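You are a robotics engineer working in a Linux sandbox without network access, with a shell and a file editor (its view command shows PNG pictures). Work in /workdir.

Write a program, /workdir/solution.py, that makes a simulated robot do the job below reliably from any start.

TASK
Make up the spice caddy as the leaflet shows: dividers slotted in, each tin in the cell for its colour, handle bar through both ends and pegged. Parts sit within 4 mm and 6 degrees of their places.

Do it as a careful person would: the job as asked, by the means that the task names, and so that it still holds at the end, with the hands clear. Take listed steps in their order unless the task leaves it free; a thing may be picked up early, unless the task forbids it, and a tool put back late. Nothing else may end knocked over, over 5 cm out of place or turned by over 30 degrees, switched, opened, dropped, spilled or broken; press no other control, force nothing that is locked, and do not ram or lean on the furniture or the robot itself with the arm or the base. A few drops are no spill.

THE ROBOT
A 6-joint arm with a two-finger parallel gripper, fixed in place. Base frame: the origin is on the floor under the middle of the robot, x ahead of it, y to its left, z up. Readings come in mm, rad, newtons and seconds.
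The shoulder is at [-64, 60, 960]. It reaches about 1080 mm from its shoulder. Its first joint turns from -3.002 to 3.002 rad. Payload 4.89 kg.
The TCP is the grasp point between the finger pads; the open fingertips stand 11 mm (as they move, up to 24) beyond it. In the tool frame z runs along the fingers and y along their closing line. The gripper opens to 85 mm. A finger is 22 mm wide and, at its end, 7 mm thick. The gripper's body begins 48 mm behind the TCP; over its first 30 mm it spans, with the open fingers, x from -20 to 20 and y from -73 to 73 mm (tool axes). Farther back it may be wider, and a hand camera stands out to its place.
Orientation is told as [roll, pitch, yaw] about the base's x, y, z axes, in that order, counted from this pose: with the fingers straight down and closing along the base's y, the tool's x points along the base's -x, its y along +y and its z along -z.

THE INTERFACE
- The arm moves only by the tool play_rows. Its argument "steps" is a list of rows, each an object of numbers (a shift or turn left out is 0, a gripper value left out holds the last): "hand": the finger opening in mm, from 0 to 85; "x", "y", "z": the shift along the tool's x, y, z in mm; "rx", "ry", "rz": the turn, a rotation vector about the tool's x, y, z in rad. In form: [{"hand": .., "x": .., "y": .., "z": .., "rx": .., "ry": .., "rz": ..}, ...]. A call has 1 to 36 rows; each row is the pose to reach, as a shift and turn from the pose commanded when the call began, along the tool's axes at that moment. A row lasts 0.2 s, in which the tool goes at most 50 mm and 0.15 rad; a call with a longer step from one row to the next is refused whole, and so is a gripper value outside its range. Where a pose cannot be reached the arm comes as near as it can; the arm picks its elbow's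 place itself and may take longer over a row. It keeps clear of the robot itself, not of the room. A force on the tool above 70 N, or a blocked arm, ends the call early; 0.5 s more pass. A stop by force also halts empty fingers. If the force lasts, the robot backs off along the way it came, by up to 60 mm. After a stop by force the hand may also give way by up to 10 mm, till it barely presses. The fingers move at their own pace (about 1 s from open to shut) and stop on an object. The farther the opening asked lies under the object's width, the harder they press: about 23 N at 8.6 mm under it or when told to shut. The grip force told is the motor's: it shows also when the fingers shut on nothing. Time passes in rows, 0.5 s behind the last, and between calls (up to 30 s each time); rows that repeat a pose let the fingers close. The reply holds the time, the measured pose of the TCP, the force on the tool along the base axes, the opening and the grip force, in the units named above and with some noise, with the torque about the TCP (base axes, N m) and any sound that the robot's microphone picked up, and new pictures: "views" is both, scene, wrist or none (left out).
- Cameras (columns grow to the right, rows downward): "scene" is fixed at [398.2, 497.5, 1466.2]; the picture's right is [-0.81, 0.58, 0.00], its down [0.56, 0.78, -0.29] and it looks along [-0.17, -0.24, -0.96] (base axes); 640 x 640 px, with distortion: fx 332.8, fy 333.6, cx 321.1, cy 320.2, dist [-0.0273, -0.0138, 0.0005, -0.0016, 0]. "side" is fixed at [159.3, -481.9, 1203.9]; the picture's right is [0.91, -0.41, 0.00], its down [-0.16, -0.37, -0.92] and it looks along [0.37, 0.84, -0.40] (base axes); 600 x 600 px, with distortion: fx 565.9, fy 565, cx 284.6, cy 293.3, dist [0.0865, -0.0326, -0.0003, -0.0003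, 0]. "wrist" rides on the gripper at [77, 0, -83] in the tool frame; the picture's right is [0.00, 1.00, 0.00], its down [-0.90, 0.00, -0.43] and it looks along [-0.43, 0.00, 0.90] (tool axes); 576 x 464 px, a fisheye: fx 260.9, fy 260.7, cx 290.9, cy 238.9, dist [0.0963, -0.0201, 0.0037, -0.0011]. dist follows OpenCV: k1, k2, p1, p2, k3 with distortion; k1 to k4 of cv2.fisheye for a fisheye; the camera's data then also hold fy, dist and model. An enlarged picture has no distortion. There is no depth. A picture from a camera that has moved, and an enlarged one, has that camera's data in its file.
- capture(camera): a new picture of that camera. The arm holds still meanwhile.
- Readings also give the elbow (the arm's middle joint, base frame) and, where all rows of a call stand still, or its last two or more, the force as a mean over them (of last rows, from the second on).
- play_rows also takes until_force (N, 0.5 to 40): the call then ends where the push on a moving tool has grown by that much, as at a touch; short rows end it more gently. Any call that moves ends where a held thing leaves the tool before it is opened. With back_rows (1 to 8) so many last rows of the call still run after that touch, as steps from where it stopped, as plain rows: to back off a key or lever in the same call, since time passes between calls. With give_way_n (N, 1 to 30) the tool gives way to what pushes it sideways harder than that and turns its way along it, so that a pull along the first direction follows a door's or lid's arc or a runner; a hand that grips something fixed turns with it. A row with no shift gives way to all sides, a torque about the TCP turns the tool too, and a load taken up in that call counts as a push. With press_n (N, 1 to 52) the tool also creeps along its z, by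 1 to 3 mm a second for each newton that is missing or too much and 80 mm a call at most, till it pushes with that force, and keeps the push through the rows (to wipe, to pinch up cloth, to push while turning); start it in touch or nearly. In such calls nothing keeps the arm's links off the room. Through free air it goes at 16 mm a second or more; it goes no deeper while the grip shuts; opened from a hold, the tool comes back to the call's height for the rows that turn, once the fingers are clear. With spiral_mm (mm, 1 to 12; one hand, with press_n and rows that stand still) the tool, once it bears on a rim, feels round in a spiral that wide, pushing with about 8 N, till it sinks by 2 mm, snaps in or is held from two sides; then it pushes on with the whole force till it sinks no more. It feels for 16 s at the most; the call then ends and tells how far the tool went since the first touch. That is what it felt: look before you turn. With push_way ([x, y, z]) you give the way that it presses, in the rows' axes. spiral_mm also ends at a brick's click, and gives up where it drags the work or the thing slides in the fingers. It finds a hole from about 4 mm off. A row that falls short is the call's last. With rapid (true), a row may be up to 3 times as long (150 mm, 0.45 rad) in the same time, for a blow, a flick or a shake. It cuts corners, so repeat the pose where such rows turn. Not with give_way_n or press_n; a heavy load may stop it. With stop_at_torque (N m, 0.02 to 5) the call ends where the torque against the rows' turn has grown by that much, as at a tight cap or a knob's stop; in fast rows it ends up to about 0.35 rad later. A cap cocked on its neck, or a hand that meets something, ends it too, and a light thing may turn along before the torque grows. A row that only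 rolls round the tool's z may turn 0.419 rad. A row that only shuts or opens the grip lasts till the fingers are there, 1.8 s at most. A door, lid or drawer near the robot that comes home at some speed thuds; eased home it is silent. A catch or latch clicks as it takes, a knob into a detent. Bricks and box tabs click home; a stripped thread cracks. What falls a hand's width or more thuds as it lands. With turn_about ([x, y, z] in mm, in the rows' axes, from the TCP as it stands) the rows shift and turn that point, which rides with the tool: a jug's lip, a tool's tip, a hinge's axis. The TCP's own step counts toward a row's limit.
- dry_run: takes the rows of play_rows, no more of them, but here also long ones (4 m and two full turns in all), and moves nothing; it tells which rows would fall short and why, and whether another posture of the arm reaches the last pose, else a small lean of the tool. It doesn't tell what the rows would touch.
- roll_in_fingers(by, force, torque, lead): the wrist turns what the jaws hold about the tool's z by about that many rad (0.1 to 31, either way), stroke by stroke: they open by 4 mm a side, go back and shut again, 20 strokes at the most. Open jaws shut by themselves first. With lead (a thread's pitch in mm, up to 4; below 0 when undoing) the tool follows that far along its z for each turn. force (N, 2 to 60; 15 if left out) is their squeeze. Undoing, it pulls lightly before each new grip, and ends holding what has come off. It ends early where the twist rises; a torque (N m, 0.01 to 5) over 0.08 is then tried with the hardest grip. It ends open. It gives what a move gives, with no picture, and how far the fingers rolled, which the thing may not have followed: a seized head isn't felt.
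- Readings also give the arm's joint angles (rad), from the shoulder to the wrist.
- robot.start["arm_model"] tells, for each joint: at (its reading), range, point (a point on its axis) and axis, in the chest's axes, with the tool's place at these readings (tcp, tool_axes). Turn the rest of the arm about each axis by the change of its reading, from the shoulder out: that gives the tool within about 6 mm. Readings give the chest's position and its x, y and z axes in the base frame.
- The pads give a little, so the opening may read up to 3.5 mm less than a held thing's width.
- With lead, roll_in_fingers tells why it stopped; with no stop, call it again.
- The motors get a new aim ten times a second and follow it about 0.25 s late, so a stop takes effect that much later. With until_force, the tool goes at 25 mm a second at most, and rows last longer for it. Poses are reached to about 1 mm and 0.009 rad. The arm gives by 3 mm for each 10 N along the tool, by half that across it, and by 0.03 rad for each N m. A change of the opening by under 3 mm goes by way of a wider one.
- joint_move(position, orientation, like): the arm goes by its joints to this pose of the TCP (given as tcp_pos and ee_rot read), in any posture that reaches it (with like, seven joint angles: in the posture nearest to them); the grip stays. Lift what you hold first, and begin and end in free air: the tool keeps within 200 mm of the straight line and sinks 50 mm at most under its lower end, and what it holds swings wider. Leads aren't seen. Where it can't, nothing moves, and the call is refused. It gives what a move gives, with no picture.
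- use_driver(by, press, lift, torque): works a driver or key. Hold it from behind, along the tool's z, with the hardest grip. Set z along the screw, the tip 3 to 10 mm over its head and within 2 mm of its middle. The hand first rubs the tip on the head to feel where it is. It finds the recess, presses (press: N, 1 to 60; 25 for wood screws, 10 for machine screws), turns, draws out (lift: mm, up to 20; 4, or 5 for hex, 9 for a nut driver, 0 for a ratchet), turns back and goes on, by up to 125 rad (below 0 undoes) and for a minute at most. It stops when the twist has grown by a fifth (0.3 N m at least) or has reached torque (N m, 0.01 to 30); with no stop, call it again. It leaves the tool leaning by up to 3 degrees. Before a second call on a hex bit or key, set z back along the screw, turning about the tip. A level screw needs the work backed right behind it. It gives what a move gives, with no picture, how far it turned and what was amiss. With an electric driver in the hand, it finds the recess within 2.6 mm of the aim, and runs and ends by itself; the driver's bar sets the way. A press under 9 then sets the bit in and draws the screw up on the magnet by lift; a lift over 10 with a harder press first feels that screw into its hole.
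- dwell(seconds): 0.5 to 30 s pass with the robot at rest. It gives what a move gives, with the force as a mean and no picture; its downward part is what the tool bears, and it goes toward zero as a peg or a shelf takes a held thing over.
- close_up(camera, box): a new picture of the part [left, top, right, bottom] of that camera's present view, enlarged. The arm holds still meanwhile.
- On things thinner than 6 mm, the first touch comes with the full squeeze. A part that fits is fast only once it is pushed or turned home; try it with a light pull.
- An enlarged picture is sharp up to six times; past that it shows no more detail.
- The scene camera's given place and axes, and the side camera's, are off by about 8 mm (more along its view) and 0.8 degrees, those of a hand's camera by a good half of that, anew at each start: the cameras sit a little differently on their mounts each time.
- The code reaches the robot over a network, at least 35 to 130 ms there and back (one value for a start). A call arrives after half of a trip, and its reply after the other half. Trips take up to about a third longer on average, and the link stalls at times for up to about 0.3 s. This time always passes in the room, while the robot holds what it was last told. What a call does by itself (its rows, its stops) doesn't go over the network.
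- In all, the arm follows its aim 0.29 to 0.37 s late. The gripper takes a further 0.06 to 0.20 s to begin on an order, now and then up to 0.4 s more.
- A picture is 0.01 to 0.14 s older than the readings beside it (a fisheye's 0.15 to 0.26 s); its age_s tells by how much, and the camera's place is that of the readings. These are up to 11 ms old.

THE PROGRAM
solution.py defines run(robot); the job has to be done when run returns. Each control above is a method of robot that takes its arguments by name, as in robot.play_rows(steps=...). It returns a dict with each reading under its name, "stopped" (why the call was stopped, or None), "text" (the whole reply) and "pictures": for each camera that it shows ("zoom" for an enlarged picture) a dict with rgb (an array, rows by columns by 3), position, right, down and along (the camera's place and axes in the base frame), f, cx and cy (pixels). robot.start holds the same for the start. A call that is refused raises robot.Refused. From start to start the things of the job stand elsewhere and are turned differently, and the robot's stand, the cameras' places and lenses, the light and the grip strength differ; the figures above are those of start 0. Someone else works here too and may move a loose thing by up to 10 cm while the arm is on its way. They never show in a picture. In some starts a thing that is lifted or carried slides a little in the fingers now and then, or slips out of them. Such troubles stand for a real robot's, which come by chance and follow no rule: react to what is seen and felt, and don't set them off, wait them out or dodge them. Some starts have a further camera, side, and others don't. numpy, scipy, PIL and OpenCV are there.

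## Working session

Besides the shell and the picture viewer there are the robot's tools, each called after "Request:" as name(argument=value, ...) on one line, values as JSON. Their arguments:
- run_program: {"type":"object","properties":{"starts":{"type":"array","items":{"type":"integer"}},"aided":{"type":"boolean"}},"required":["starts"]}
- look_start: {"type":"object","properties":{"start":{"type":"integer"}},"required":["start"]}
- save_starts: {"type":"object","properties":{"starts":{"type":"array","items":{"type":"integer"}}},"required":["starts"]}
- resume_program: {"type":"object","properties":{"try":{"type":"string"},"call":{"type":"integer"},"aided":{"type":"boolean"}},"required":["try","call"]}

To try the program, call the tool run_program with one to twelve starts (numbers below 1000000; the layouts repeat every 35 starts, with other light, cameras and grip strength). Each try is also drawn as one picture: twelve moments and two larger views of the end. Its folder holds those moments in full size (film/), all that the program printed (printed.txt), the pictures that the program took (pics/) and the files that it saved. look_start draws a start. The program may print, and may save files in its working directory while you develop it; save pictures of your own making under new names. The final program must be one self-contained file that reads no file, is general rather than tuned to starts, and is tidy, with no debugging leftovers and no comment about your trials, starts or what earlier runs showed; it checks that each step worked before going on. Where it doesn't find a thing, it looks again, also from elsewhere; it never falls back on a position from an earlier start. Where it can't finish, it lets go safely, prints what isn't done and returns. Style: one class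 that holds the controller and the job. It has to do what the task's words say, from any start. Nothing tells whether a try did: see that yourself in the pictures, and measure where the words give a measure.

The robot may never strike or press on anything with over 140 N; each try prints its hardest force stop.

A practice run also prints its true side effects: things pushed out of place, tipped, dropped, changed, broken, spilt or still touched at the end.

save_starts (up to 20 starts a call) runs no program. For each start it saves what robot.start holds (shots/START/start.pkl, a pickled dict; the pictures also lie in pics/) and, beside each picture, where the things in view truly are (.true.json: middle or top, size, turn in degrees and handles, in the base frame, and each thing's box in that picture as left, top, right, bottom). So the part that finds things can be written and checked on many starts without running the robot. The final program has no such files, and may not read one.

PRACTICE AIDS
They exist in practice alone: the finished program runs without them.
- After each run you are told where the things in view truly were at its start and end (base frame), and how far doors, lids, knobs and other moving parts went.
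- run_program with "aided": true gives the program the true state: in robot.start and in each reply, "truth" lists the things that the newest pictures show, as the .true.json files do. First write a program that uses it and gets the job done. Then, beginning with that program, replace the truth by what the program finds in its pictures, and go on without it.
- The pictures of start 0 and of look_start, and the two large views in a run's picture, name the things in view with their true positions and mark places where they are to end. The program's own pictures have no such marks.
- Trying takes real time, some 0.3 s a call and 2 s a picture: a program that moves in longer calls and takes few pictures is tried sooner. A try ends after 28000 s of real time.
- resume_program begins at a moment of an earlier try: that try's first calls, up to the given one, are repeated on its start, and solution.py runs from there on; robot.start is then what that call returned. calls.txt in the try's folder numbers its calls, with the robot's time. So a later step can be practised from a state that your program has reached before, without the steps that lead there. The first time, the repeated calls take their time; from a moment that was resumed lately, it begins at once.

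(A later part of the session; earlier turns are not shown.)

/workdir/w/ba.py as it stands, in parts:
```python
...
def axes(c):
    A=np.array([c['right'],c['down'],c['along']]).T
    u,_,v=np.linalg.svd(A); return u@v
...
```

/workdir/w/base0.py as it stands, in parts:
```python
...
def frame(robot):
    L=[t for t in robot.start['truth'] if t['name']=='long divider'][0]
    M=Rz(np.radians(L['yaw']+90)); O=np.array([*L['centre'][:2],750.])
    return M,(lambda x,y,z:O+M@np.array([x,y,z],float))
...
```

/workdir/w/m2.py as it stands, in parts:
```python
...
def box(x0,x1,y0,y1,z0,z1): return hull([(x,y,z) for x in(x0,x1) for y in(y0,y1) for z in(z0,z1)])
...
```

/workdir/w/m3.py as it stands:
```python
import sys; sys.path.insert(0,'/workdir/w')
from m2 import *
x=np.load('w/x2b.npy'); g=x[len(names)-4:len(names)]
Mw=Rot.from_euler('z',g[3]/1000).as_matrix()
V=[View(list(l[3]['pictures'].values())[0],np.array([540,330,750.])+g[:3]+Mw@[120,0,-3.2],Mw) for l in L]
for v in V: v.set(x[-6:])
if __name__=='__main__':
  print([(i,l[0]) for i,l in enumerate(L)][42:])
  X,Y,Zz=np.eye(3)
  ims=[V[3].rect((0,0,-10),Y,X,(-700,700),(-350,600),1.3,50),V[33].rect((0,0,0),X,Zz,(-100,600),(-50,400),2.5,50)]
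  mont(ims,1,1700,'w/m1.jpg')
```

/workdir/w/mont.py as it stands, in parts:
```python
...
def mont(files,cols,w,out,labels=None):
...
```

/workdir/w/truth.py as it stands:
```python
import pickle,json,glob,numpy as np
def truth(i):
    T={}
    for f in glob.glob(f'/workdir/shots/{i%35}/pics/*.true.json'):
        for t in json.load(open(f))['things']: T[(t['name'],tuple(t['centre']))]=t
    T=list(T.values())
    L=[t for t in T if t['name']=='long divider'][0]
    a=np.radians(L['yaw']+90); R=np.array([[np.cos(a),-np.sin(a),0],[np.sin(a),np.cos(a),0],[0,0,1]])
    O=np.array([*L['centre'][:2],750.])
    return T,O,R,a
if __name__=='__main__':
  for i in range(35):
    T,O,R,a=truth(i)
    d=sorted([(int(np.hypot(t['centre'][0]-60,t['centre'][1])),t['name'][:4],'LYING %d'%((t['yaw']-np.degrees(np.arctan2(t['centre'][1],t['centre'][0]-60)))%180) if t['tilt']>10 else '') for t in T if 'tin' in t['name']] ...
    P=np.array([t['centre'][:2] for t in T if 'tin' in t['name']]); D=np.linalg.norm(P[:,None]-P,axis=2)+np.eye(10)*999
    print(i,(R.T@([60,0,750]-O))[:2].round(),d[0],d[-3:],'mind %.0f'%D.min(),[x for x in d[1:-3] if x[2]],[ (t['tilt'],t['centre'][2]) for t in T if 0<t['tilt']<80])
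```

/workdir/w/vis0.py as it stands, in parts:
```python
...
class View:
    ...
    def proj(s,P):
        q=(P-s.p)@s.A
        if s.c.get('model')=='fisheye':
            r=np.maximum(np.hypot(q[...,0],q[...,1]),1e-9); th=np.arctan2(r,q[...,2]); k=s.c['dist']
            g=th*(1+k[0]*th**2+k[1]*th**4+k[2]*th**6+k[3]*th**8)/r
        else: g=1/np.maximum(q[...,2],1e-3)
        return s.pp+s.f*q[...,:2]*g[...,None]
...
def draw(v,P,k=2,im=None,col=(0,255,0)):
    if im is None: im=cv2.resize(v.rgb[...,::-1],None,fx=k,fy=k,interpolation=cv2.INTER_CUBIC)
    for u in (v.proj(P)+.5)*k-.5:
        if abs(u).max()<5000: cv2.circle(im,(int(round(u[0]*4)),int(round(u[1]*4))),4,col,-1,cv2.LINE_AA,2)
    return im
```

View /workdir/w/m1.jpg

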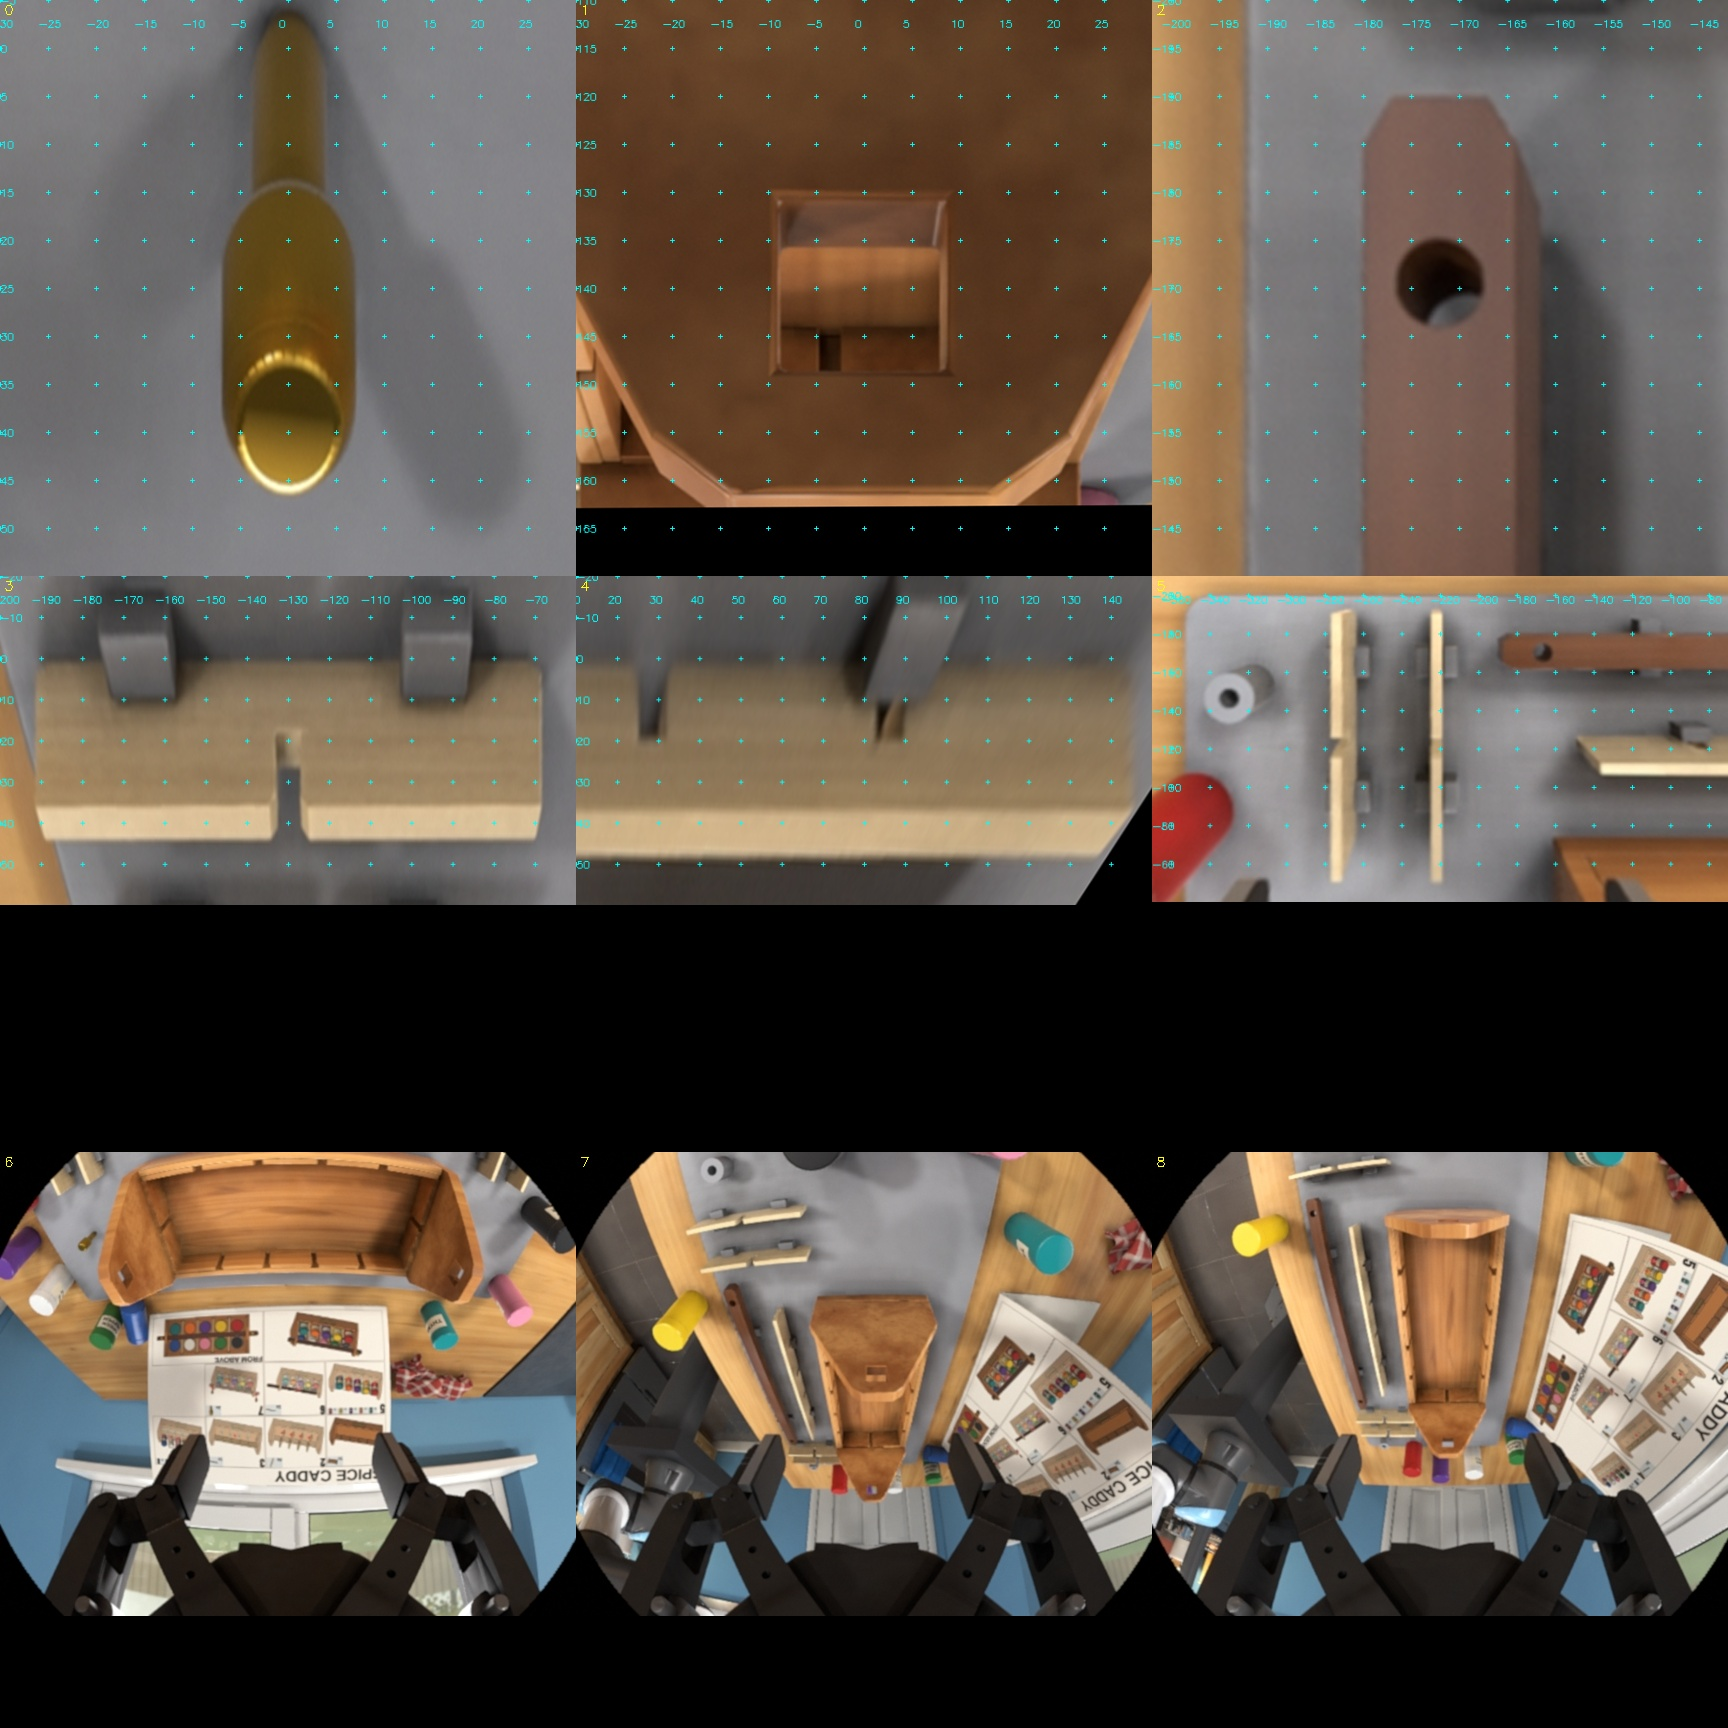

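```bash
cd /workdir; mkdir -p src; cat > src/a_geom.py <<'E'
"""Makes up the spice caddy: dividers, tins, handle bar and pegs.

Lengths are in mm. Once the caddy is found, all poses (4 x 4 matrices) are in the work frame: its origin is
under the middle of the caddy on the top of the mat, x runs from the caddy's front to its back, z is up.
"""
import itertools
from functools import lru_cache
from types import SimpleNamespace as Record

import cv2
import numpy as np
from scipy import ndimage
from scipy.optimize import least_squares, linear_sum_assignment
from scipy.spatial import ConvexHull
from scipy.spatial.transform import Rotation

X, Y, Z = np.eye(3)

# The kit.
MAT_HEIGHT = 750.0                      # over the floor; a first guess that the survey refines
TABLE_Z = -10.0
TABLE = (-280, 510, -595, 595)
MAT = (-200, 130, -360, 360)
FLOOR_Z, RIM_Z = 18.0, 54.0             # the caddy's floor and the top of its walls
END_IN, END_OUT = 147.6, 159.1          # the faces of its end boards
END_OUTLINE = [(-69.2, 0), (-69.2, 66), (-21.7, 156), (-12.8, 161.8), (12.8, 161.8), (21.7, 156), (69.2, 66),
               (69.2, 0)]
HOLE_Z = 140.0
SLOTS = (-87.0, -29.0, 29.0, 87.0)
CELL_X, CELL_Y = (30.0, -30.0), (116.0, 58.0, 0.0, -58.0, -116.0)
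SHORT, LONG, BAR = np.array([123.0, 5, 36]), np.array([293.0, 5, 36]), np.array([380.0, 16, 16])
SHORT_STANDS = [(-130.0, y) for y in (-268.0, -222.0, 222.0, 268.0)]
LONG_STAND = (-120.0, 0.0)
PEG_HOLDERS, HOLDER_TOP = [(-150.0, -322.0), (-150.0, 322.0)], 25.0
PEG_HOLE = 170.5                        # from the middle of the bar
TIN = ((-40.0, 26.0, 21.0), (26.0, 40.0, 22.0))         # sections along the axis: from, to, radius
PEG = ((-31.0, -9.0, 4.0), (-9.0, 9.0, 7.0))            # counted from the middle of the head

# The robot.
TOOL_DOWN = np.diag([-1.0, 1.0, -1.0])
UPPER_ARM, FOREARM, WRIST_SIDE, WRIST_AHEAD, TOOL_LENGTH = 425.0, 392.0, 134.0, 100.0, 242.0
JOINT_LOW = np.array([-2.9, -1.2, 0.16, -0.9, 0.35, -2.98])
JOINT_HIGH = np.array([2.9, 1.9, 2.75, 4.2, 2.79, 2.98])
CAMERA_PLACE, CAMERA_PITCH = np.array([77.0, 0.0, -82.0]), 0.4442


# ---------------------------------------------------------------- poses

def unit(v):
    return v / np.maximum(np.linalg.norm(v, axis=-1, keepdims=True), 1e-9)


def turn(axis, angle=1.0):
    return cv2.Rodrigues(np.asarray(axis, float) * angle)[0]


def rotvec(rotation):
    return Rotation.from_matrix(rotation).as_rotvec()


def pose(place=(0, 0, 0), rotation=None):
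    result = np.eye(4)
    result[:3, 3] = place
    if rotation is not None:
        result[:3, :3] = rotation
    return result


def inverse(t):
    return pose(-t[:3, :3].T @ t[:3, 3], t[:3, :3].T)


def apply(t, points):
    return np.asarray(points, float) @ t[:3, :3].T + t[:3, 3]


def shifted(t, by):
    return pose(t[:3, 3] + by, t[:3, :3])


def turned(t, rotation, about):
    return pose(about + rotation @ (t[:3, 3] - about), rotation @ t[:3, :3])


def nudged(t, x):
    """The pose moved by a shift and a rotation vector, both in its own axes."""
    return t @ pose(x[:3], turn(x[3:6]))


def blend(a, b, share):
    step = rotvec(a[:3, :3].T @ b[:3, :3])
    return pose(a[:3, 3] + share * (b[:3, 3] - a[:3, 3]), a[:3, :3] @ turn(step, share))


def gap(a, b):
    """Distance and angle between two poses."""
    cosine = (np.trace(a[:3, :3].T @ b[:3, :3]) - 1) / 2
    return np.linalg.norm(a[:3, 3] - b[:3, 3]), np.arccos(np.clip(cosine, -1, 1))


def line(a, b, step, angle_step=0.12):
    """Poses along the straight way from a (left out) to b."""
    distance, angle = gap(a, b)
    count = max(1, int(np.ceil(max(distance / step, angle / angle_step))))
    return [blend(a, b, k / count) for k in range(1, count + 1)]


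def heading(angle):
    return np.array([np.cos(angle), np.sin(angle), 0.0])


def axis_frame(axis):
    """A rotation whose z is the given axis and whose y is level."""
    side = unit(np.cross(Z, axis)) if abs(axis[2]) < 0.9999 else Y
    return np.column_stack([np.cross(side, axis), side, axis])


def around(count):
    return np.arange(count) * 2 * np.pi / count


def within(rectangle, points, margin=0.0):
    x, y = np.asarray(points)[..., 0], np.asarray(points)[..., 1]
    return ((x > rectangle[0] + margin) & (x < rectangle[1] - margin)
            & (y > rectangle[2] + margin) & (y < rectangle[3] - margin))


def ground(points):
    return np.where(within(MAT, points), 0.0, TABLE_Z)


CAMERA = pose(CAMERA_PLACE, turn(Y, -CAMERA_PITCH) @ turn(Z, np.pi / 2))


# ---------------------------------------------------------------- the arm, about its first axis

def arm_joints(tool):
    """Joint angles (elbow up) for a tool pose, or None where it is out of comfortable reach."""
    wrist = tool[:3, 3] - TOOL_LENGTH * tool[:3, 2]
    radius = np.hypot(wrist[0], wrist[1])
    if radius < 240:
        return None
    pan = np.arctan2(wrist[1], wrist[0]) - np.arcsin(WRIST_SIDE / radius)
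    n = turn(Z, -pan) @ tool[:3, :3] @ TOOL_DOWN
    pitch, lean, roll = np.arctan2(n[0, 2], n[2, 2]), np.arcsin(np.clip(n[1, 2], -1, 1)), np.arctan2(n[1, 0], n[1, 1])
    ahead = np.sqrt(radius ** 2 - WRIST_SIDE ** 2) - WRIST_AHEAD * np.cos(pitch)
    up = wrist[2] + WRIST_AHEAD * np.sin(pitch)
    cosine = (ahead ** 2 + up ** 2 - UPPER_ARM ** 2 - FOREARM ** 2) / (2 * UPPER_ARM * FOREARM)
    if abs(cosine) > 1:
        return None
    elbow = np.arccos(cosine)
    shoulder = np.arctan2(ahead, up) - np.arctan2(FOREARM * np.sin(elbow), UPPER_ARM + FOREARM * cosine)
    q = np.array([pan, shoulder, elbow, shoulder + elbow - pitch, np.pi / 2 + lean, -roll])
    return q if np.all(q > JOINT_LOW) and np.all(q < JOINT_HIGH) else None


def arm_links(q):
    """The tool pose, and points along the middle of the forearm and wrist."""
    pan = turn(Z, q[0])
    pitch = q[1] + q[2] - q[3]
    elbow = UPPER_ARM * np.array([np.sin(q[1]), 0, np.cos(q[1])])
    first = elbow + FOREARM * np.array([np.sin(q[1] + q[2]), 0, np.cos(q[1] + q[2])])
    second = first + WRIST_SIDE * Y
    third = second + WRIST_AHEAD * np.array([np.cos(pitch), 0, -np.sin(pitch)])
    rotation = turn(Y, pitch) @ turn(X, np.pi / 2 - q[4]) @ turn(Z, -q[5]) @ TOOL_DOWN
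    spine = [first + (elbow - first) * share for share in (0, 0.2, 0.4, 0.7)]
    spine += [(first + second) / 2, second, (second + third) / 2, third]
    return pose(pan @ (third + TOOL_LENGTH * rotation[:, 2]), pan @ rotation), np.array(spine) @ pan.T


def fingertip(opening):
    """How far the fingertips stand beyond the TCP."""
    return np.sqrt(57.15 ** 2 - (opening / 2 - 5.7) ** 2) - 32.8


def box_skin(low, high, step):
    """Points on the faces of a box."""
    ticks = [np.linspace(a, b, int(np.ceil(abs(b - a) / step)) + 1) for a, b in zip(low, high)]
    points = np.stack(np.meshgrid(*ticks), -1).reshape(-1, 3)
    return points[(np.isclose(points, low) | np.isclose(points, high)).any(1)]


def round_skin(sections, step):
    """Points on the sides of a stack of cylinders."""
    return np.array([radius * heading(a) + z * Z for low, high, radius in sections
                     for z in np.linspace(low, high, int(np.ceil((high - low) / step)) + 1)
                     for a in around(max(6, int(6.3 * radius / step)))])


@lru_cache(maxsize=None)
def hand_skin(opening):
    """Points on the gripper and its camera, in the tool frame."""
    tip, y = fingertip(opening), opening / 2
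    knuckle = np.array([0, 60 + 0.12 * opening, -60 - 0.2 * opening])
    link = [np.array([x, y + 27, tip - 47]) * (1 - s) + (knuckle + x * X) * s
            for x in (-14, 0, 14) for s in np.linspace(0, 1.15, 6)]
    finger = np.vstack([box_skin((-11, y, tip - 37), (11, y + 7, tip), 7.5),
                        box_skin((-7, y + 13, tip - 37), (7, y + 13, tip - 6), 8),
                        box_skin((-14, y + 2, tip - 52), (14, y + 26, tip - 39), 14), link])
    camera = apply(CAMERA, box_skin((-14, -14, -27), (14, 14, 2), 15))
    return np.vstack([finger, finger * [1, -1, 1], camera, [(48, 0, -103), (60, 0, -98)],
                      box_skin((-20, -36, -82), (20, 36, -48), 18), round_skin([(-190, -86, 38)], 20),
                      box_skin((-53, -13, -110), (-30, 13, -74), 13)])


# ---------------------------------------------------------------- solids

def solid(corners, margin=0.0):
    """A convex obstacle. The margin is extra room that moves should leave around it."""
    corners = np.asarray(corners, float)
    planes = np.unique(ConvexHull(corners).equations.round(4), axis=0)
    return Record(planes=planes, low=corners.min(0), high=corners.max(0), margin=margin)


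def box_corners(low, high):
    return np.array(list(itertools.product(*zip(low, high))), float)


def block(low, high, margin=0.0):
    return solid(box_corners(low, high), margin)


def clearance(points, solids, enough=30.0):
    """The least distance (at most `enough`) from any of the points to any of the solids."""
    least, low, high = enough, points.min(0), points.max(0)
    for body in solids:
        if max((body.low - high).max(), (low - body.high).max()) - body.margin >= least:
            continue
        outside = np.maximum(np.maximum(body.low - points, points - body.high), 0)
        outside = np.sqrt(np.einsum('ij,ij->i', outside, outside))
        near = outside <= max(least + body.margin, 0)
        if near.any():
            depth = (body.planes[:, :3] @ points[near].T + body.planes[:, 3:]).max(0)
            least = min(least, np.where(depth > 0, np.maximum(depth, outside[near]), depth).min() - body.margin)
    return least


def hidden(points, eye, solids):
    """Which points have a solid between themselves and the eye."""
    result = np.zeros(len(points), bool)
    low, high = np.minimum(points.min(0), eye), np.maximum(points.max(0), eye)
    for body in solids:
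        if (body.low > high).any() or (body.high < low + 1).any():
            continue
        start = body.planes[:, :3] @ points.T + body.planes[:, 3:] + 1.0
        slope = body.planes[:, :3] @ (eye - points).T
        cut = -start / np.where(abs(slope) < 1e-9, 1e-9, slope)
        result |= np.where(slope <= -1e-9, cut, 0).max(0) < np.where(slope > -1e-9, cut, 1).min(0)
    return result


def caddy_solids():
    result = [block((-69.2, -END_OUT, 0), (69.2, END_OUT, FLOOR_Z))]
    for s in (1, -1):
        result.append(block((s * 57.5, -END_IN, 0), (s * 69.2, END_IN, RIM_Z)))
        result.append(solid([(x, s * y, z) for x, z in END_OUTLINE for y in (END_IN, END_OUT)]))
    return result


def bench_solids():
    """The table and wall, the leaflet, and the mat with its stands."""
    result = [block((TABLE[0], TABLE[2], -700), (TABLE[1], 1500, TABLE_Z)),
              block((MAT[0], MAT[2], TABLE_Z), (MAT[1], MAT[3], 0)),
              block((TABLE[1] - 70, -1500, 100), (TABLE[1] + 100, 1500, 1500)),
              solid([(x, y, z) for y in (-258, 168) for x, z in ((172, -10), (335, 290), (345, 290), (380, -10))], 2)]
    result += [block((x + d - 9, y - 12, 0), (x + d + 9, y + 12, 10)) for x, y in SHORT_STANDS for d in (-36, 36)]
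    result += [block((-132, y - 9, 0), (-108, y + 9, 10)) for y in (-87, 87)]
    result += [block((-188, y - 7, 0), (-156, y + 7, 10)) for y in (-110, 110)]
    result += [solid(round_skin([(0, HOLDER_TOP, 13)], 9) + [x, y, 0]) for x, y in PEG_HOLDERS]
    return result


E
cat > src/b_view.py <<'E'
# ---------------------------------------------------------------- pictures

def make_view(picture):
    """A picture with its camera. `told` is the camera's pose as read, `pose` the best known one."""
    u, _, vt = np.linalg.svd(np.column_stack([picture['right'], picture['down'], picture['along']]))
    told = pose(picture['position'], u @ vt)
    rgb = np.asarray(picture['rgb'], np.float32) / 255
    return Record(rgb=rgb, lab=cv2.cvtColor(rgb, cv2.COLOR_RGB2Lab) * np.float32([1, 1.5, 1.5]), told=told, pose=told,
                  focal=np.array([picture['f'], picture.get('fy', picture['f'])]),
                  middle=np.array([picture['cx'], picture['cy']]) - 0.5, model=picture.get('model'),
                  dist=picture.get('dist'), usable=np.ones(rgb.shape[:2], np.float32))


def project(view, points, camera=None):
    q = apply(inverse(view.pose if camera is None else camera), points)
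    if view.model == 'fisheye':
        radius = np.maximum(np.hypot(q[..., 0], q[..., 1]), 1e-9)
        angle = np.minimum(np.arctan2(radius, q[..., 2]), 1.6)
        flat = q[..., :2] * (angle * np.polyval([*view.dist[::-1], 1], angle ** 2) / radius)[..., None]
    else:
        flat = q[..., :2] / np.maximum(q[..., 2:], 1.0)
        if view.dist is not None:
            k1, k2, p1, p2, k3 = view.dist
            r2 = np.minimum((flat ** 2).sum(-1, keepdims=True), 2.5)
            flat = flat * (np.polyval([k3, k2, k1, 1], r2) + 2 * flat @ [[p2], [p1]]) + r2 * [p2, p1]
    return view.middle + view.focal * flat


def sample(image, pixels):
    """The image's values at pixels of any shape; zero outside."""
    flat = np.clip(pixels.reshape(-1, 2), -9, 9999).astype(np.float32)
    count = len(flat)
    flat = np.pad(flat, ((0, -count % 256), (0, 0))).reshape(-1, 256, 2)
    values = cv2.remap(image, flat, None, cv2.INTER_LINEAR)
    return values.reshape(-1, *image.shape[2:])[:count].reshape(*pixels.shape[:-1], *image.shape[2:])


def mask_hand(view, opening, mount, spare):
    """Marks the parts of a wrist picture that the gripper or the lens's rim takes up."""
    tip, y = fingertip(opening), opening / 2
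    parts = [box_corners((-22, -75, -75), (22, 75, -44))]
    for s in (1, -1):
        parts.append(box_corners((-11 - spare, s * (y - spare), tip - 40), (11 + spare, s * (y + 13 + spare), tip + spare)))
        parts.append(np.vstack([box_corners((-16, s * (y - spare), tip - 45), (16, s * (y + 30), tip - 35 + spare)),
                                box_corners((-22, 0, -70), (22, s * 78, -55))]))
    for corners in parts:
        points = np.vstack([corners * share + corner * (1 - share) for corner in corners for share in (0.5, 1)])
        pixels = np.clip(project(view, points, CAMERA @ mount), -9999, 9999)
        cv2.fillConvexPoly(view.usable, cv2.convexHull(pixels.astype(np.int32)), 0)
    if view.model == 'fisheye':
        rows, columns = np.indices(view.usable.shape)
        view.usable[np.hypot(columns - view.middle[0], rows - view.middle[1]) > 1.19 * view.focal[0]] = 0


def in_sight(view, points, solids=()):
    return (sample(view.usable, project(view, points)) > 0.99) & ~hidden(points, view.pose[:3, 3], solids)


def plane_grid(rectangle, step, z):
    x, y = np.meshgrid(np.arange(rectangle[0], rectangle[1], step), np.arange(rectangle[2], rectangle[3], step),
                       indexing='ij')
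    return np.stack([x, y, np.full(x.shape, z)], -1).astype(float)


def mat_guesses(views):
    """Likely poses of the work frame in the base frame: a grey mat on wood, with the wooden caddy on it."""
    step, half = 10, 50
    grid = plane_grid((-700, 1700, -1600, 1600), step, MAT_HEIGHT)
    grey, wood, seen = (np.zeros(grid.shape[:2], np.float32) for _ in range(3))
    for view in views:
        pixels = project(view, grid)
        hue, saturation, value = np.moveaxis(cv2.cvtColor(sample(view.rgb, pixels), cv2.COLOR_RGB2HSV), -1, 0)
        usable = sample(view.usable, pixels)
        wood += usable * ((hue > 12) & (hue < 62) & (saturation > 0.25) & (value > 0.3))
        grey += usable * ((saturation < 0.22) & (value > 0.35))
        seen += usable
    patch = plane_grid(np.array([-half, half + 1, -half, half + 1]) * step, step, 0)
    guesses = []
    for yaw in around(120):
        local = patch @ turn(Z, yaw)
        mat = within(MAT, local) & ~within((-100, 130, -200, 200), local)
        rim = within(MAT, local, -70) & ~within(MAT, local)
        caddy = within((-60, 70, -150, 150), local)
        shares = [cv2.filter2D(image / np.maximum(seen, 1), -1, (part / part.sum()).astype(np.float32))
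                  for image, part in ((grey, mat), (wood, rim), (wood, caddy))]
        score = shares[0] * shares[1] * np.sqrt(np.maximum(shares[2], 0))
        best = np.unravel_index(score.argmax(), score.shape)
        guesses.append((score[best], pose(grid[best], turn(Z, yaw))))
    guesses.sort(key=lambda guess: -guess[0])
    distinct = []
    for _, guess in guesses:
        if all(gap(guess, other)[1] > 0.3 for other in distinct):
            distinct.append(guess)
    return distinct[:2]


E
cat > w/t1.py <<'E'
import sys,pickle,time; sys.path.insert(0,'/workdir/w')
exec(open('src/a_geom.py').read()+open('src/b_view.py').read())
from truth import truth
np.set_printoptions(precision=2,suppress=True,linewidth=200)
for i in range(40):
    s=pickle.load(open(f'shots/{i}/start.pkl','rb')); T,O,R,a=truth(i); W=pose(O+R@[120,0,0],R)
    vs={k:make_view(c) for k,c in s['pictures'].items()}; mask_hand(vs['wrist'],85,np.eye(4),6)
    out=[]
    for ks in (('scene','wrist'),('scene','wrist','side')):
        g=mat_guesses([vs[k] for k in ks])[0]; e=inverse(W)@g; out+=[e[:2,3],np.degrees(rotvec(e[:3,:3])[2]).round()]
    q=arm_joints(pose(np.array(s['tcp_pos'])-[60,0,960],TOOL_DOWN))
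    print(i,*out,abs(q-np.delete(s['joint angles'],2)).max().round(3),abs(arm_links(q)[0][:3,3]+[60,0,960]-s['tcp_pos']).max().round(3))
E
time python3 w/t1.py
cat > w/m5.py <<'E'
import sys; sys.path.insert(0,'/workdir/w')
from m3 import *
import importlib.util
G={}; exec(open('src/a_geom.py').read(),G)
def model(x,v):
    R=Rot.from_euler('ZY',[x[3],x[4]]).as_matrix(); o=x[:3]
    c=[o+R@np.array(p) for p in((0,-x[5],0),(0,x[5],0),(0,x[5],x[6]),(0,-x[5],x[6]))]
    P=np.vstack([c[i]+(c[(i+1)%4]-c[i])*np.linspace(.03,.97,40)[:,None] for i in range(4)]);T=np.repeat([unit(c[(i+1)%4]-c[i]) for i in range(4)],40,0)
    return P,T,True
vs=[V[i] for i in (3,12,15,18,24,33,51,52,53,56,57,65)]
x=fit(vs,model,[174,-45,-8,0,.5,210,300],[1,1,1,.003,.003,1,1],(30,20,12,8,5,3,2));print(x)
ims=[draw(v,model(x,v)[0],1) for v in (V[12],V[52])]
for i,w in ((42,85),(44,45),(46,5),(48,5)):
    v=View(L[i][3]['pictures']['zoom']);P=G['hand_skin'](w)@L[i][2].T+L[i][1]
    if i==42: d=np.array([410,706])*576/800-v.proj(L[i][1]+L[i][2]@[0,0,11]);print(d)
    v.pp=v.pp+d; ims.append(draw(v,P,1))
mont(ims,3,576,'w/m1.jpg')
E
python3 w/m5.py
```

```text
0 [10. 10.] 0.0 [10. 10.] 0.0 0.001 0.0
1 [  0. -30.] -3.0 [  0. -20.] -3.0 0.001 0.0
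2 [  0. -10.] 0.0 [-10. -10.] 0.0 0.001 0.0
3 [30.  0.] -3.0 [ 30. -20.] -3.0 0.001 0.0
4 [-10.  10.] 0.0 [-10.  10.] 0.0 0.001 0.0
5 [-10.   0.] 0.0 [-10.   0.] 0.0 0.001 0.0
6 [ 10. -10.] 3.0 [0. 0.] 0.0 0.002 0.0
7 [20. 10.] -3.0 [10.  0.] -6.0 0.001 0.0
8 [  0. -10.] 0.0 [0. 0.] 0.0 0.002 0.0
9 [  0. -10.] 0.0 [0. 0.] 0.0 0.001 0.0
10 [  0. -10.] 0.0 [0. 0.] 0.0 0.001 0.0
11 [ 4.45 12.73] -0.0 [ 4.45 12.73] -0.0 0.001 0.0
12 [0. 0.] 0.0 [0. 0.] 0.0 0.001 0.0
13 [0. 0.] 0.0 [0. 0.] 0.0 0.001 0.0
14 [-10.   0.] 0.0 [-10.   0.] 0.0 0.001 0.0
15 [ 40. 410.] 0.0 [  0. -10.] 0.0 0.0 0.0
16 [20.  0.] 3.0 [0. 0.] 0.0 0.001 0.0
17 [-2.62 19.8 ] -0.0 [-2.62 19.8 ] -0.0 0.001 0.0
18 [0. 0.] 0.0 [0. 0.] 0.0 0.001 0.0
19 [-10.   0.] 0.0 [-10.   0.] 0.0 0.001 0.0
20 [ 3.74 -2.12] -0.0 [-3.33 -9.19] -0.0 0.0 0.0
21 [-140.   10.] 180.0 [-80.  10.] 0.0 0.0 0.0
22 [0. 0.] 0.0 [0. 0.] 0.0 0.0 0.0
23 [-10.4   -2.12] -0.0 [-10.4   -2.12] -0.0 0.001 0.0
24 [-10.   0.] 0.0 [-10.   0.] 0.0 0.0 0.0
25 [ 0. 10.] 3.0 [ 0. 10.] 0.0 0.001 0.0
26 [0. 0.] 0.0 [-10. -10.] 0.0 0.002 0.0
27 [10.  0.] 3.0 [0. 0.] 0.0 0.001 0.0
28 [ 20. -20.] -3.0 [ 10. -20.] -3.0 0.001 0.0
29 [-10.   0.] -3.0 [-10.   0.] 0.0 0.001 0.0
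30 [ 0. 20.] 0.0 [ 0. 10.] 0.0 0.001 0.0
31 [0. 0.] 0.0 [20.  0.] 0.0 0.001 0.0
32 [10.  0.] -3.0 [-10.   0.] 0.0 0.001 0.0
33 [-1190.   770.] 36.0 [-1190.   770.] 36.0 0.001 0.0
34 [  0. -10.] 0.0 [  0. -10.] 0.0 0.001 0.0
35 [10.  0.] -3.0 [0. 0.] 0.0 0.001 0.0
36 [-10.  30.] 0.0 [-10.   0.] 0.0 0.001 0.0
37 [  0. -10.] 0.0 [  0. -10.] 0.0 0.001 0.0
38 [  0. -10.] 0.0 [0. 0.] 0.0 0.001 0.0
39 [0. 0.] 0.0 [0. 0.] 0.0 0.0 0.0
n 1410 mad 0.2848850483093549
[176.254 -45.653  -5.164   0.02    0.524 210.016 301.02 ]
[ -7.877 -23.135]
real	1m37.822s
user	1m37.560s
sys	0m0.202s
```

View /workdir/w/m1.jpg

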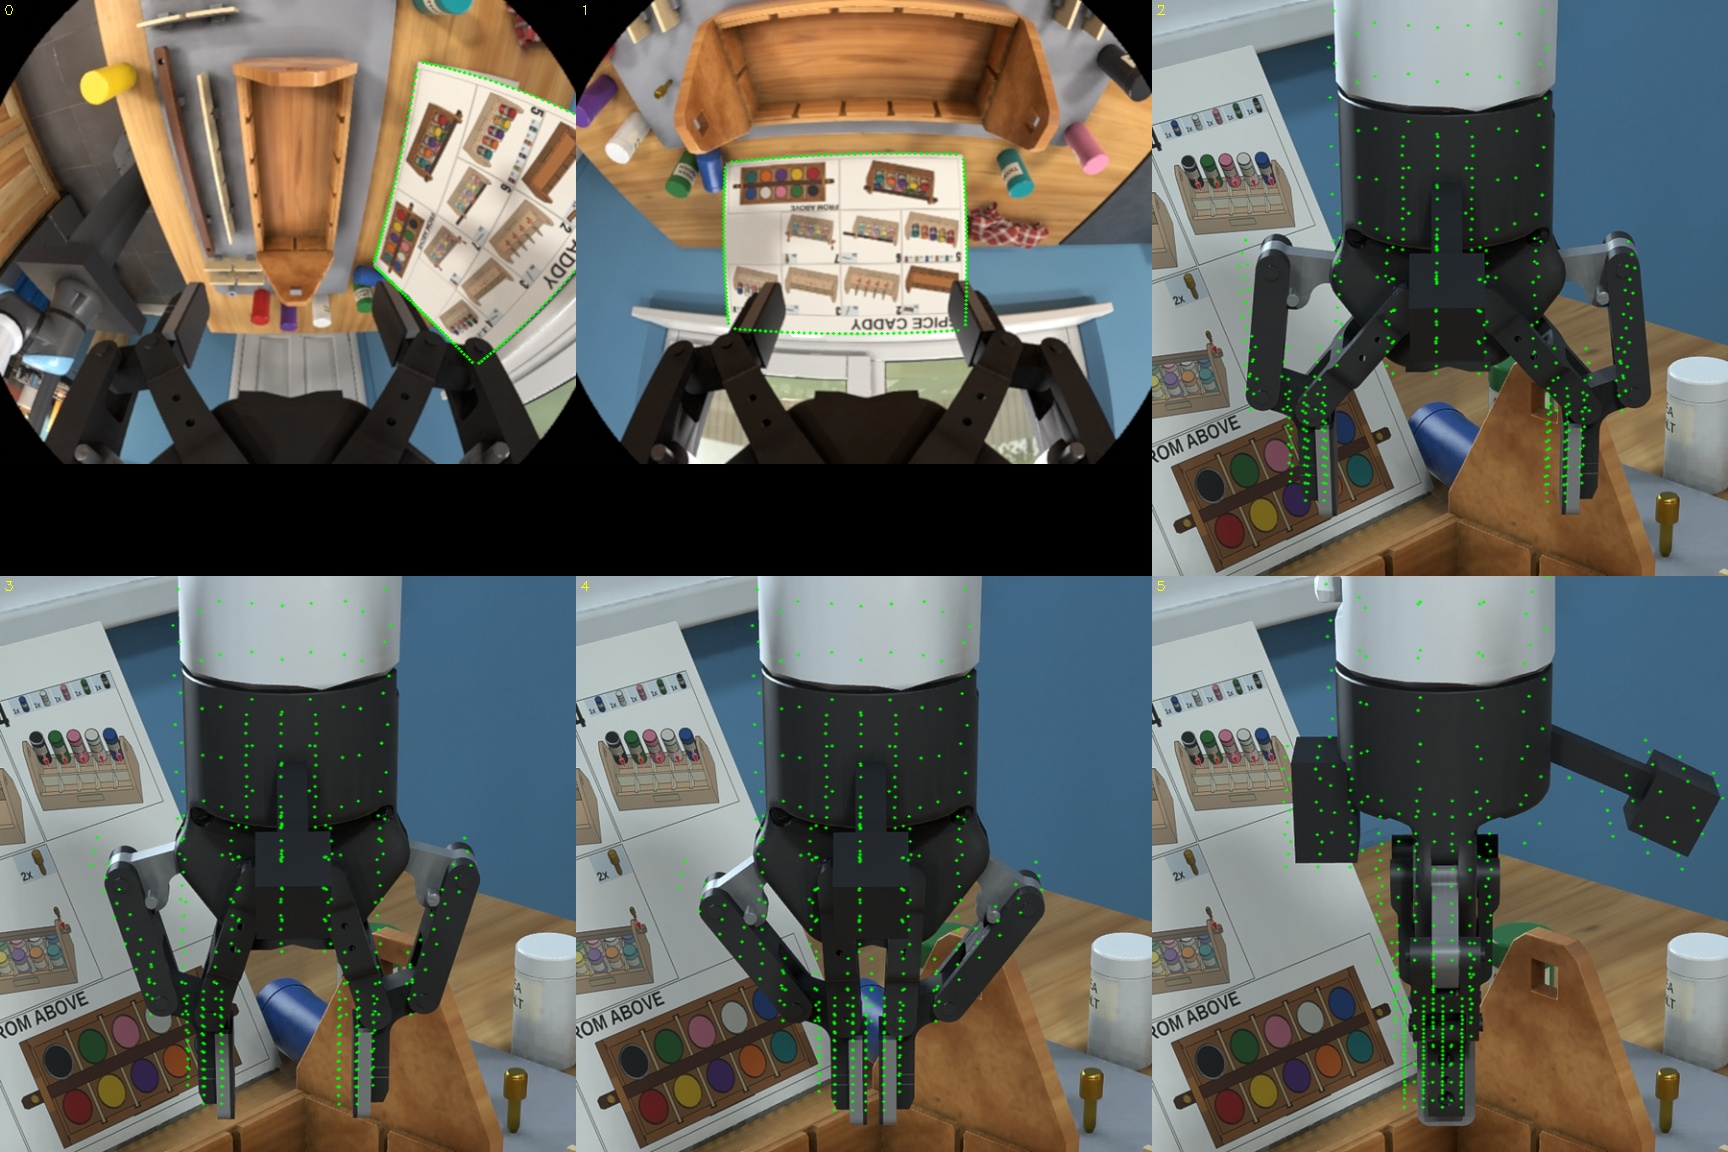

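```bash
cd /workdir; cat > w/collect.py <<'E'
import pickle
class Job:
    def __init__(s, robot):
        s.robot=robot; s.work=np.eye(4); s.base=pose([60,0,960]); s.log=[]
        s.read(robot.start); s.cmd=s.tool.copy()
    def read(s,o):
        s.o=o; s.meas=pose(o['tcp_pos'],Rotation.from_euler('xyz',o['ee_rot']).as_matrix()@TOOL_DOWN); s.tool=inverse(s.work)@s.meas
        s.q=np.delete(o['joint angles'],2)
    def ik(s,t): return arm_joints(inverse(s.base)@s.work@t)
    def fk(s,q): return inverse(s.work)@s.base@arm_links(q)[0]
    def play(s,poses,**kw):
        for i in range(0,len(poses),36):
            rows=[]
            for t in poses[i:i+36]:
                d=inverse(s.tool)@t; rows.append(dict(zip(['x','y','z','rx','ry','rz'],map(float,np.r_[d[:3,3],rotvec(d[:3,:3])]))))
            s.cmd=s.cmd@d; s.read(s.robot.play_rows(steps=rows,**kw))
            if s.o['stopped']: print(s.o['text'])
    def go(s,t):
        q=s.ik(t); n=1
        while True:
            P=[s.fk(s.q+(q-s.q)*(1-np.cos(np.pi*k/n))/2) for k in range(n+1)]
            g=np.array([gap(a,b) for a,b in zip(P,P[1:])]).max(0)
            if g[0]<46 and g[1]<.135: break
            n+=1
        s.play(P[1:]+[t]*2)
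    def pic(s,name,box=None):
        o=s.robot.capture(camera='wrist') if box is None else s.robot.close_up(camera='wrist',box=box)
        c=list(o['pictures'].values())[0]; s.log.append(dict(name=name,pic=c,meas=s.meas,cmd=s.cmd,q=s.q,w=s.o['gripper_width']))
        v=make_view(c); v.pose=inverse(s.work)@v.told; mask_hand(v,85,np.eye(4),6); return v
    def zoom(s,v,name,P):
        u=project(v,P); lo,hi=u.min(0),u.max(0); h=min(max((hi-lo).max()/2,48),170); m=np.clip((lo+hi)/2,h,[576-h,464-h])
        return s.pic(name,[int(a) for a in (*(m-h),*(m+h))])
    def look_pose(s,target,dist,yaw,lean0=np.zeros(3),up=.3):
        home=unit((apply(inverse(s.work),s.base[:3,3])-target)*[1,1,0])
        for k in np.arange(0,3,.08):
          for dy in (0,.5,-.5,1,-1):
            back=unit(Z+lean0+home*k)
            R=turn(unit(np.cross(Z,back)),np.arccos(min(back[2],1)))@turn(Z,yaw+dy)@turn(Y,CAMERA_PITCH-up)@TOOL_DOWN
            t=pose(target+back*dist-R@CAMERA_PLACE,R); q=s.ik(t)
            if q is not None and q[2]>.35: return t
def run(robot):
    j=Job(robot)
    vs=[make_view(c) for c in robot.start['pictures'].values()]
    for v in vs:
        if v.model=='fisheye': mask_hand(v,85,np.eye(4),6)
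    g=mat_guesses(vs)[0]; az=np.arctan2(g[1,3],g[0,3]-60)
    j.play(line(j.tool,shifted(j.tool,(1150-j.tool[2,3])*Z),45))
    j.go(pose(np.array([60,0,1210])+520*heading(az),turn(Z,az/2)@turn(Y,-.15)@TOOL_DOWN))
    v=j.pic('high'); j.work=mat_guesses(vs+[v,v])[0]; j.read(j.o); print(j.work.round(2))
    cad=box_corners((-75,-165,0),(75,165,100))
    for x,y,yaw,lean,d in [(-150,-430,0,(-.1,0),380),(90,-420,.9,(0,-.1),380),(110,-230,1.57,(0,0),410),(0,0,1.57,(0,-.2),400),(-170,-200,0,(-.3,0),380),(0,0,0,(-.7,0),420),(0,0,0,(0.1,0),400),(-170,200,0,(-.3,0),380),(-150,430,0,(-.1,0),380),(90,420,-.9,(0,.1),380),(110,230,-1.57,(0,0),410),(0,0,-1.57,(0,.2),400)]:
        t=j.look_pose(np.array([x,y,20.]),d,yaw,np.array([*lean,0]))
        if t is None or t[2,3]<195: print('skip',x,y,t); continue
        j.go(t); v=j.pic('survey'); print(t[:3,3].round(),j.q)
        if (x,y)==(0,0): j.zoom(v,'caddy',cad)
    j.go(pose([-100,0,250],TOOL_DOWN)); t=j.tool.copy(); j.pic('fingers',[180,180,400,400])
    if abs(j.work[0,3]-660)<25:
      for d in [(1,0,0),(1,0,0),(-1,0,0),(-1,0,0),(0,1,0),(0,1,0),(0,-1,0),(0,-1,0),(0,0,-30),(0,0,-30),(0,0,30)]:
        j.play([shifted(j.tool,d)]*2); j.pic('step')
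    pickle.dump(dict(log=j.log,work=j.work,start=robot.start),open('log.pkl','wb'))
E
python3 - <<'E'
s=open('/workdir/src/b_view.py').read()
s=s.replace("np.sqrt(np.maximum(shares[2], 0))\n","np.sqrt(np.maximum(shares[2], 0)) * in_reach\n").replace("    guesses = []\n","    in_reach = (abs(np.hypot(grid[..., 0], grid[..., 1]) - 700) < 280) & (grid[..., 0] > 0)\n    guesses = []\n").replace("(-700, 1700, -1600, 1600)","(-400, 1500, -1500, 1500)")
open('/workdir/src/b_view.py','w').write(s)
E
cat src/a_geom.py src/b_view.py w/collect.py > solution.py
```

```text
(no output)
```

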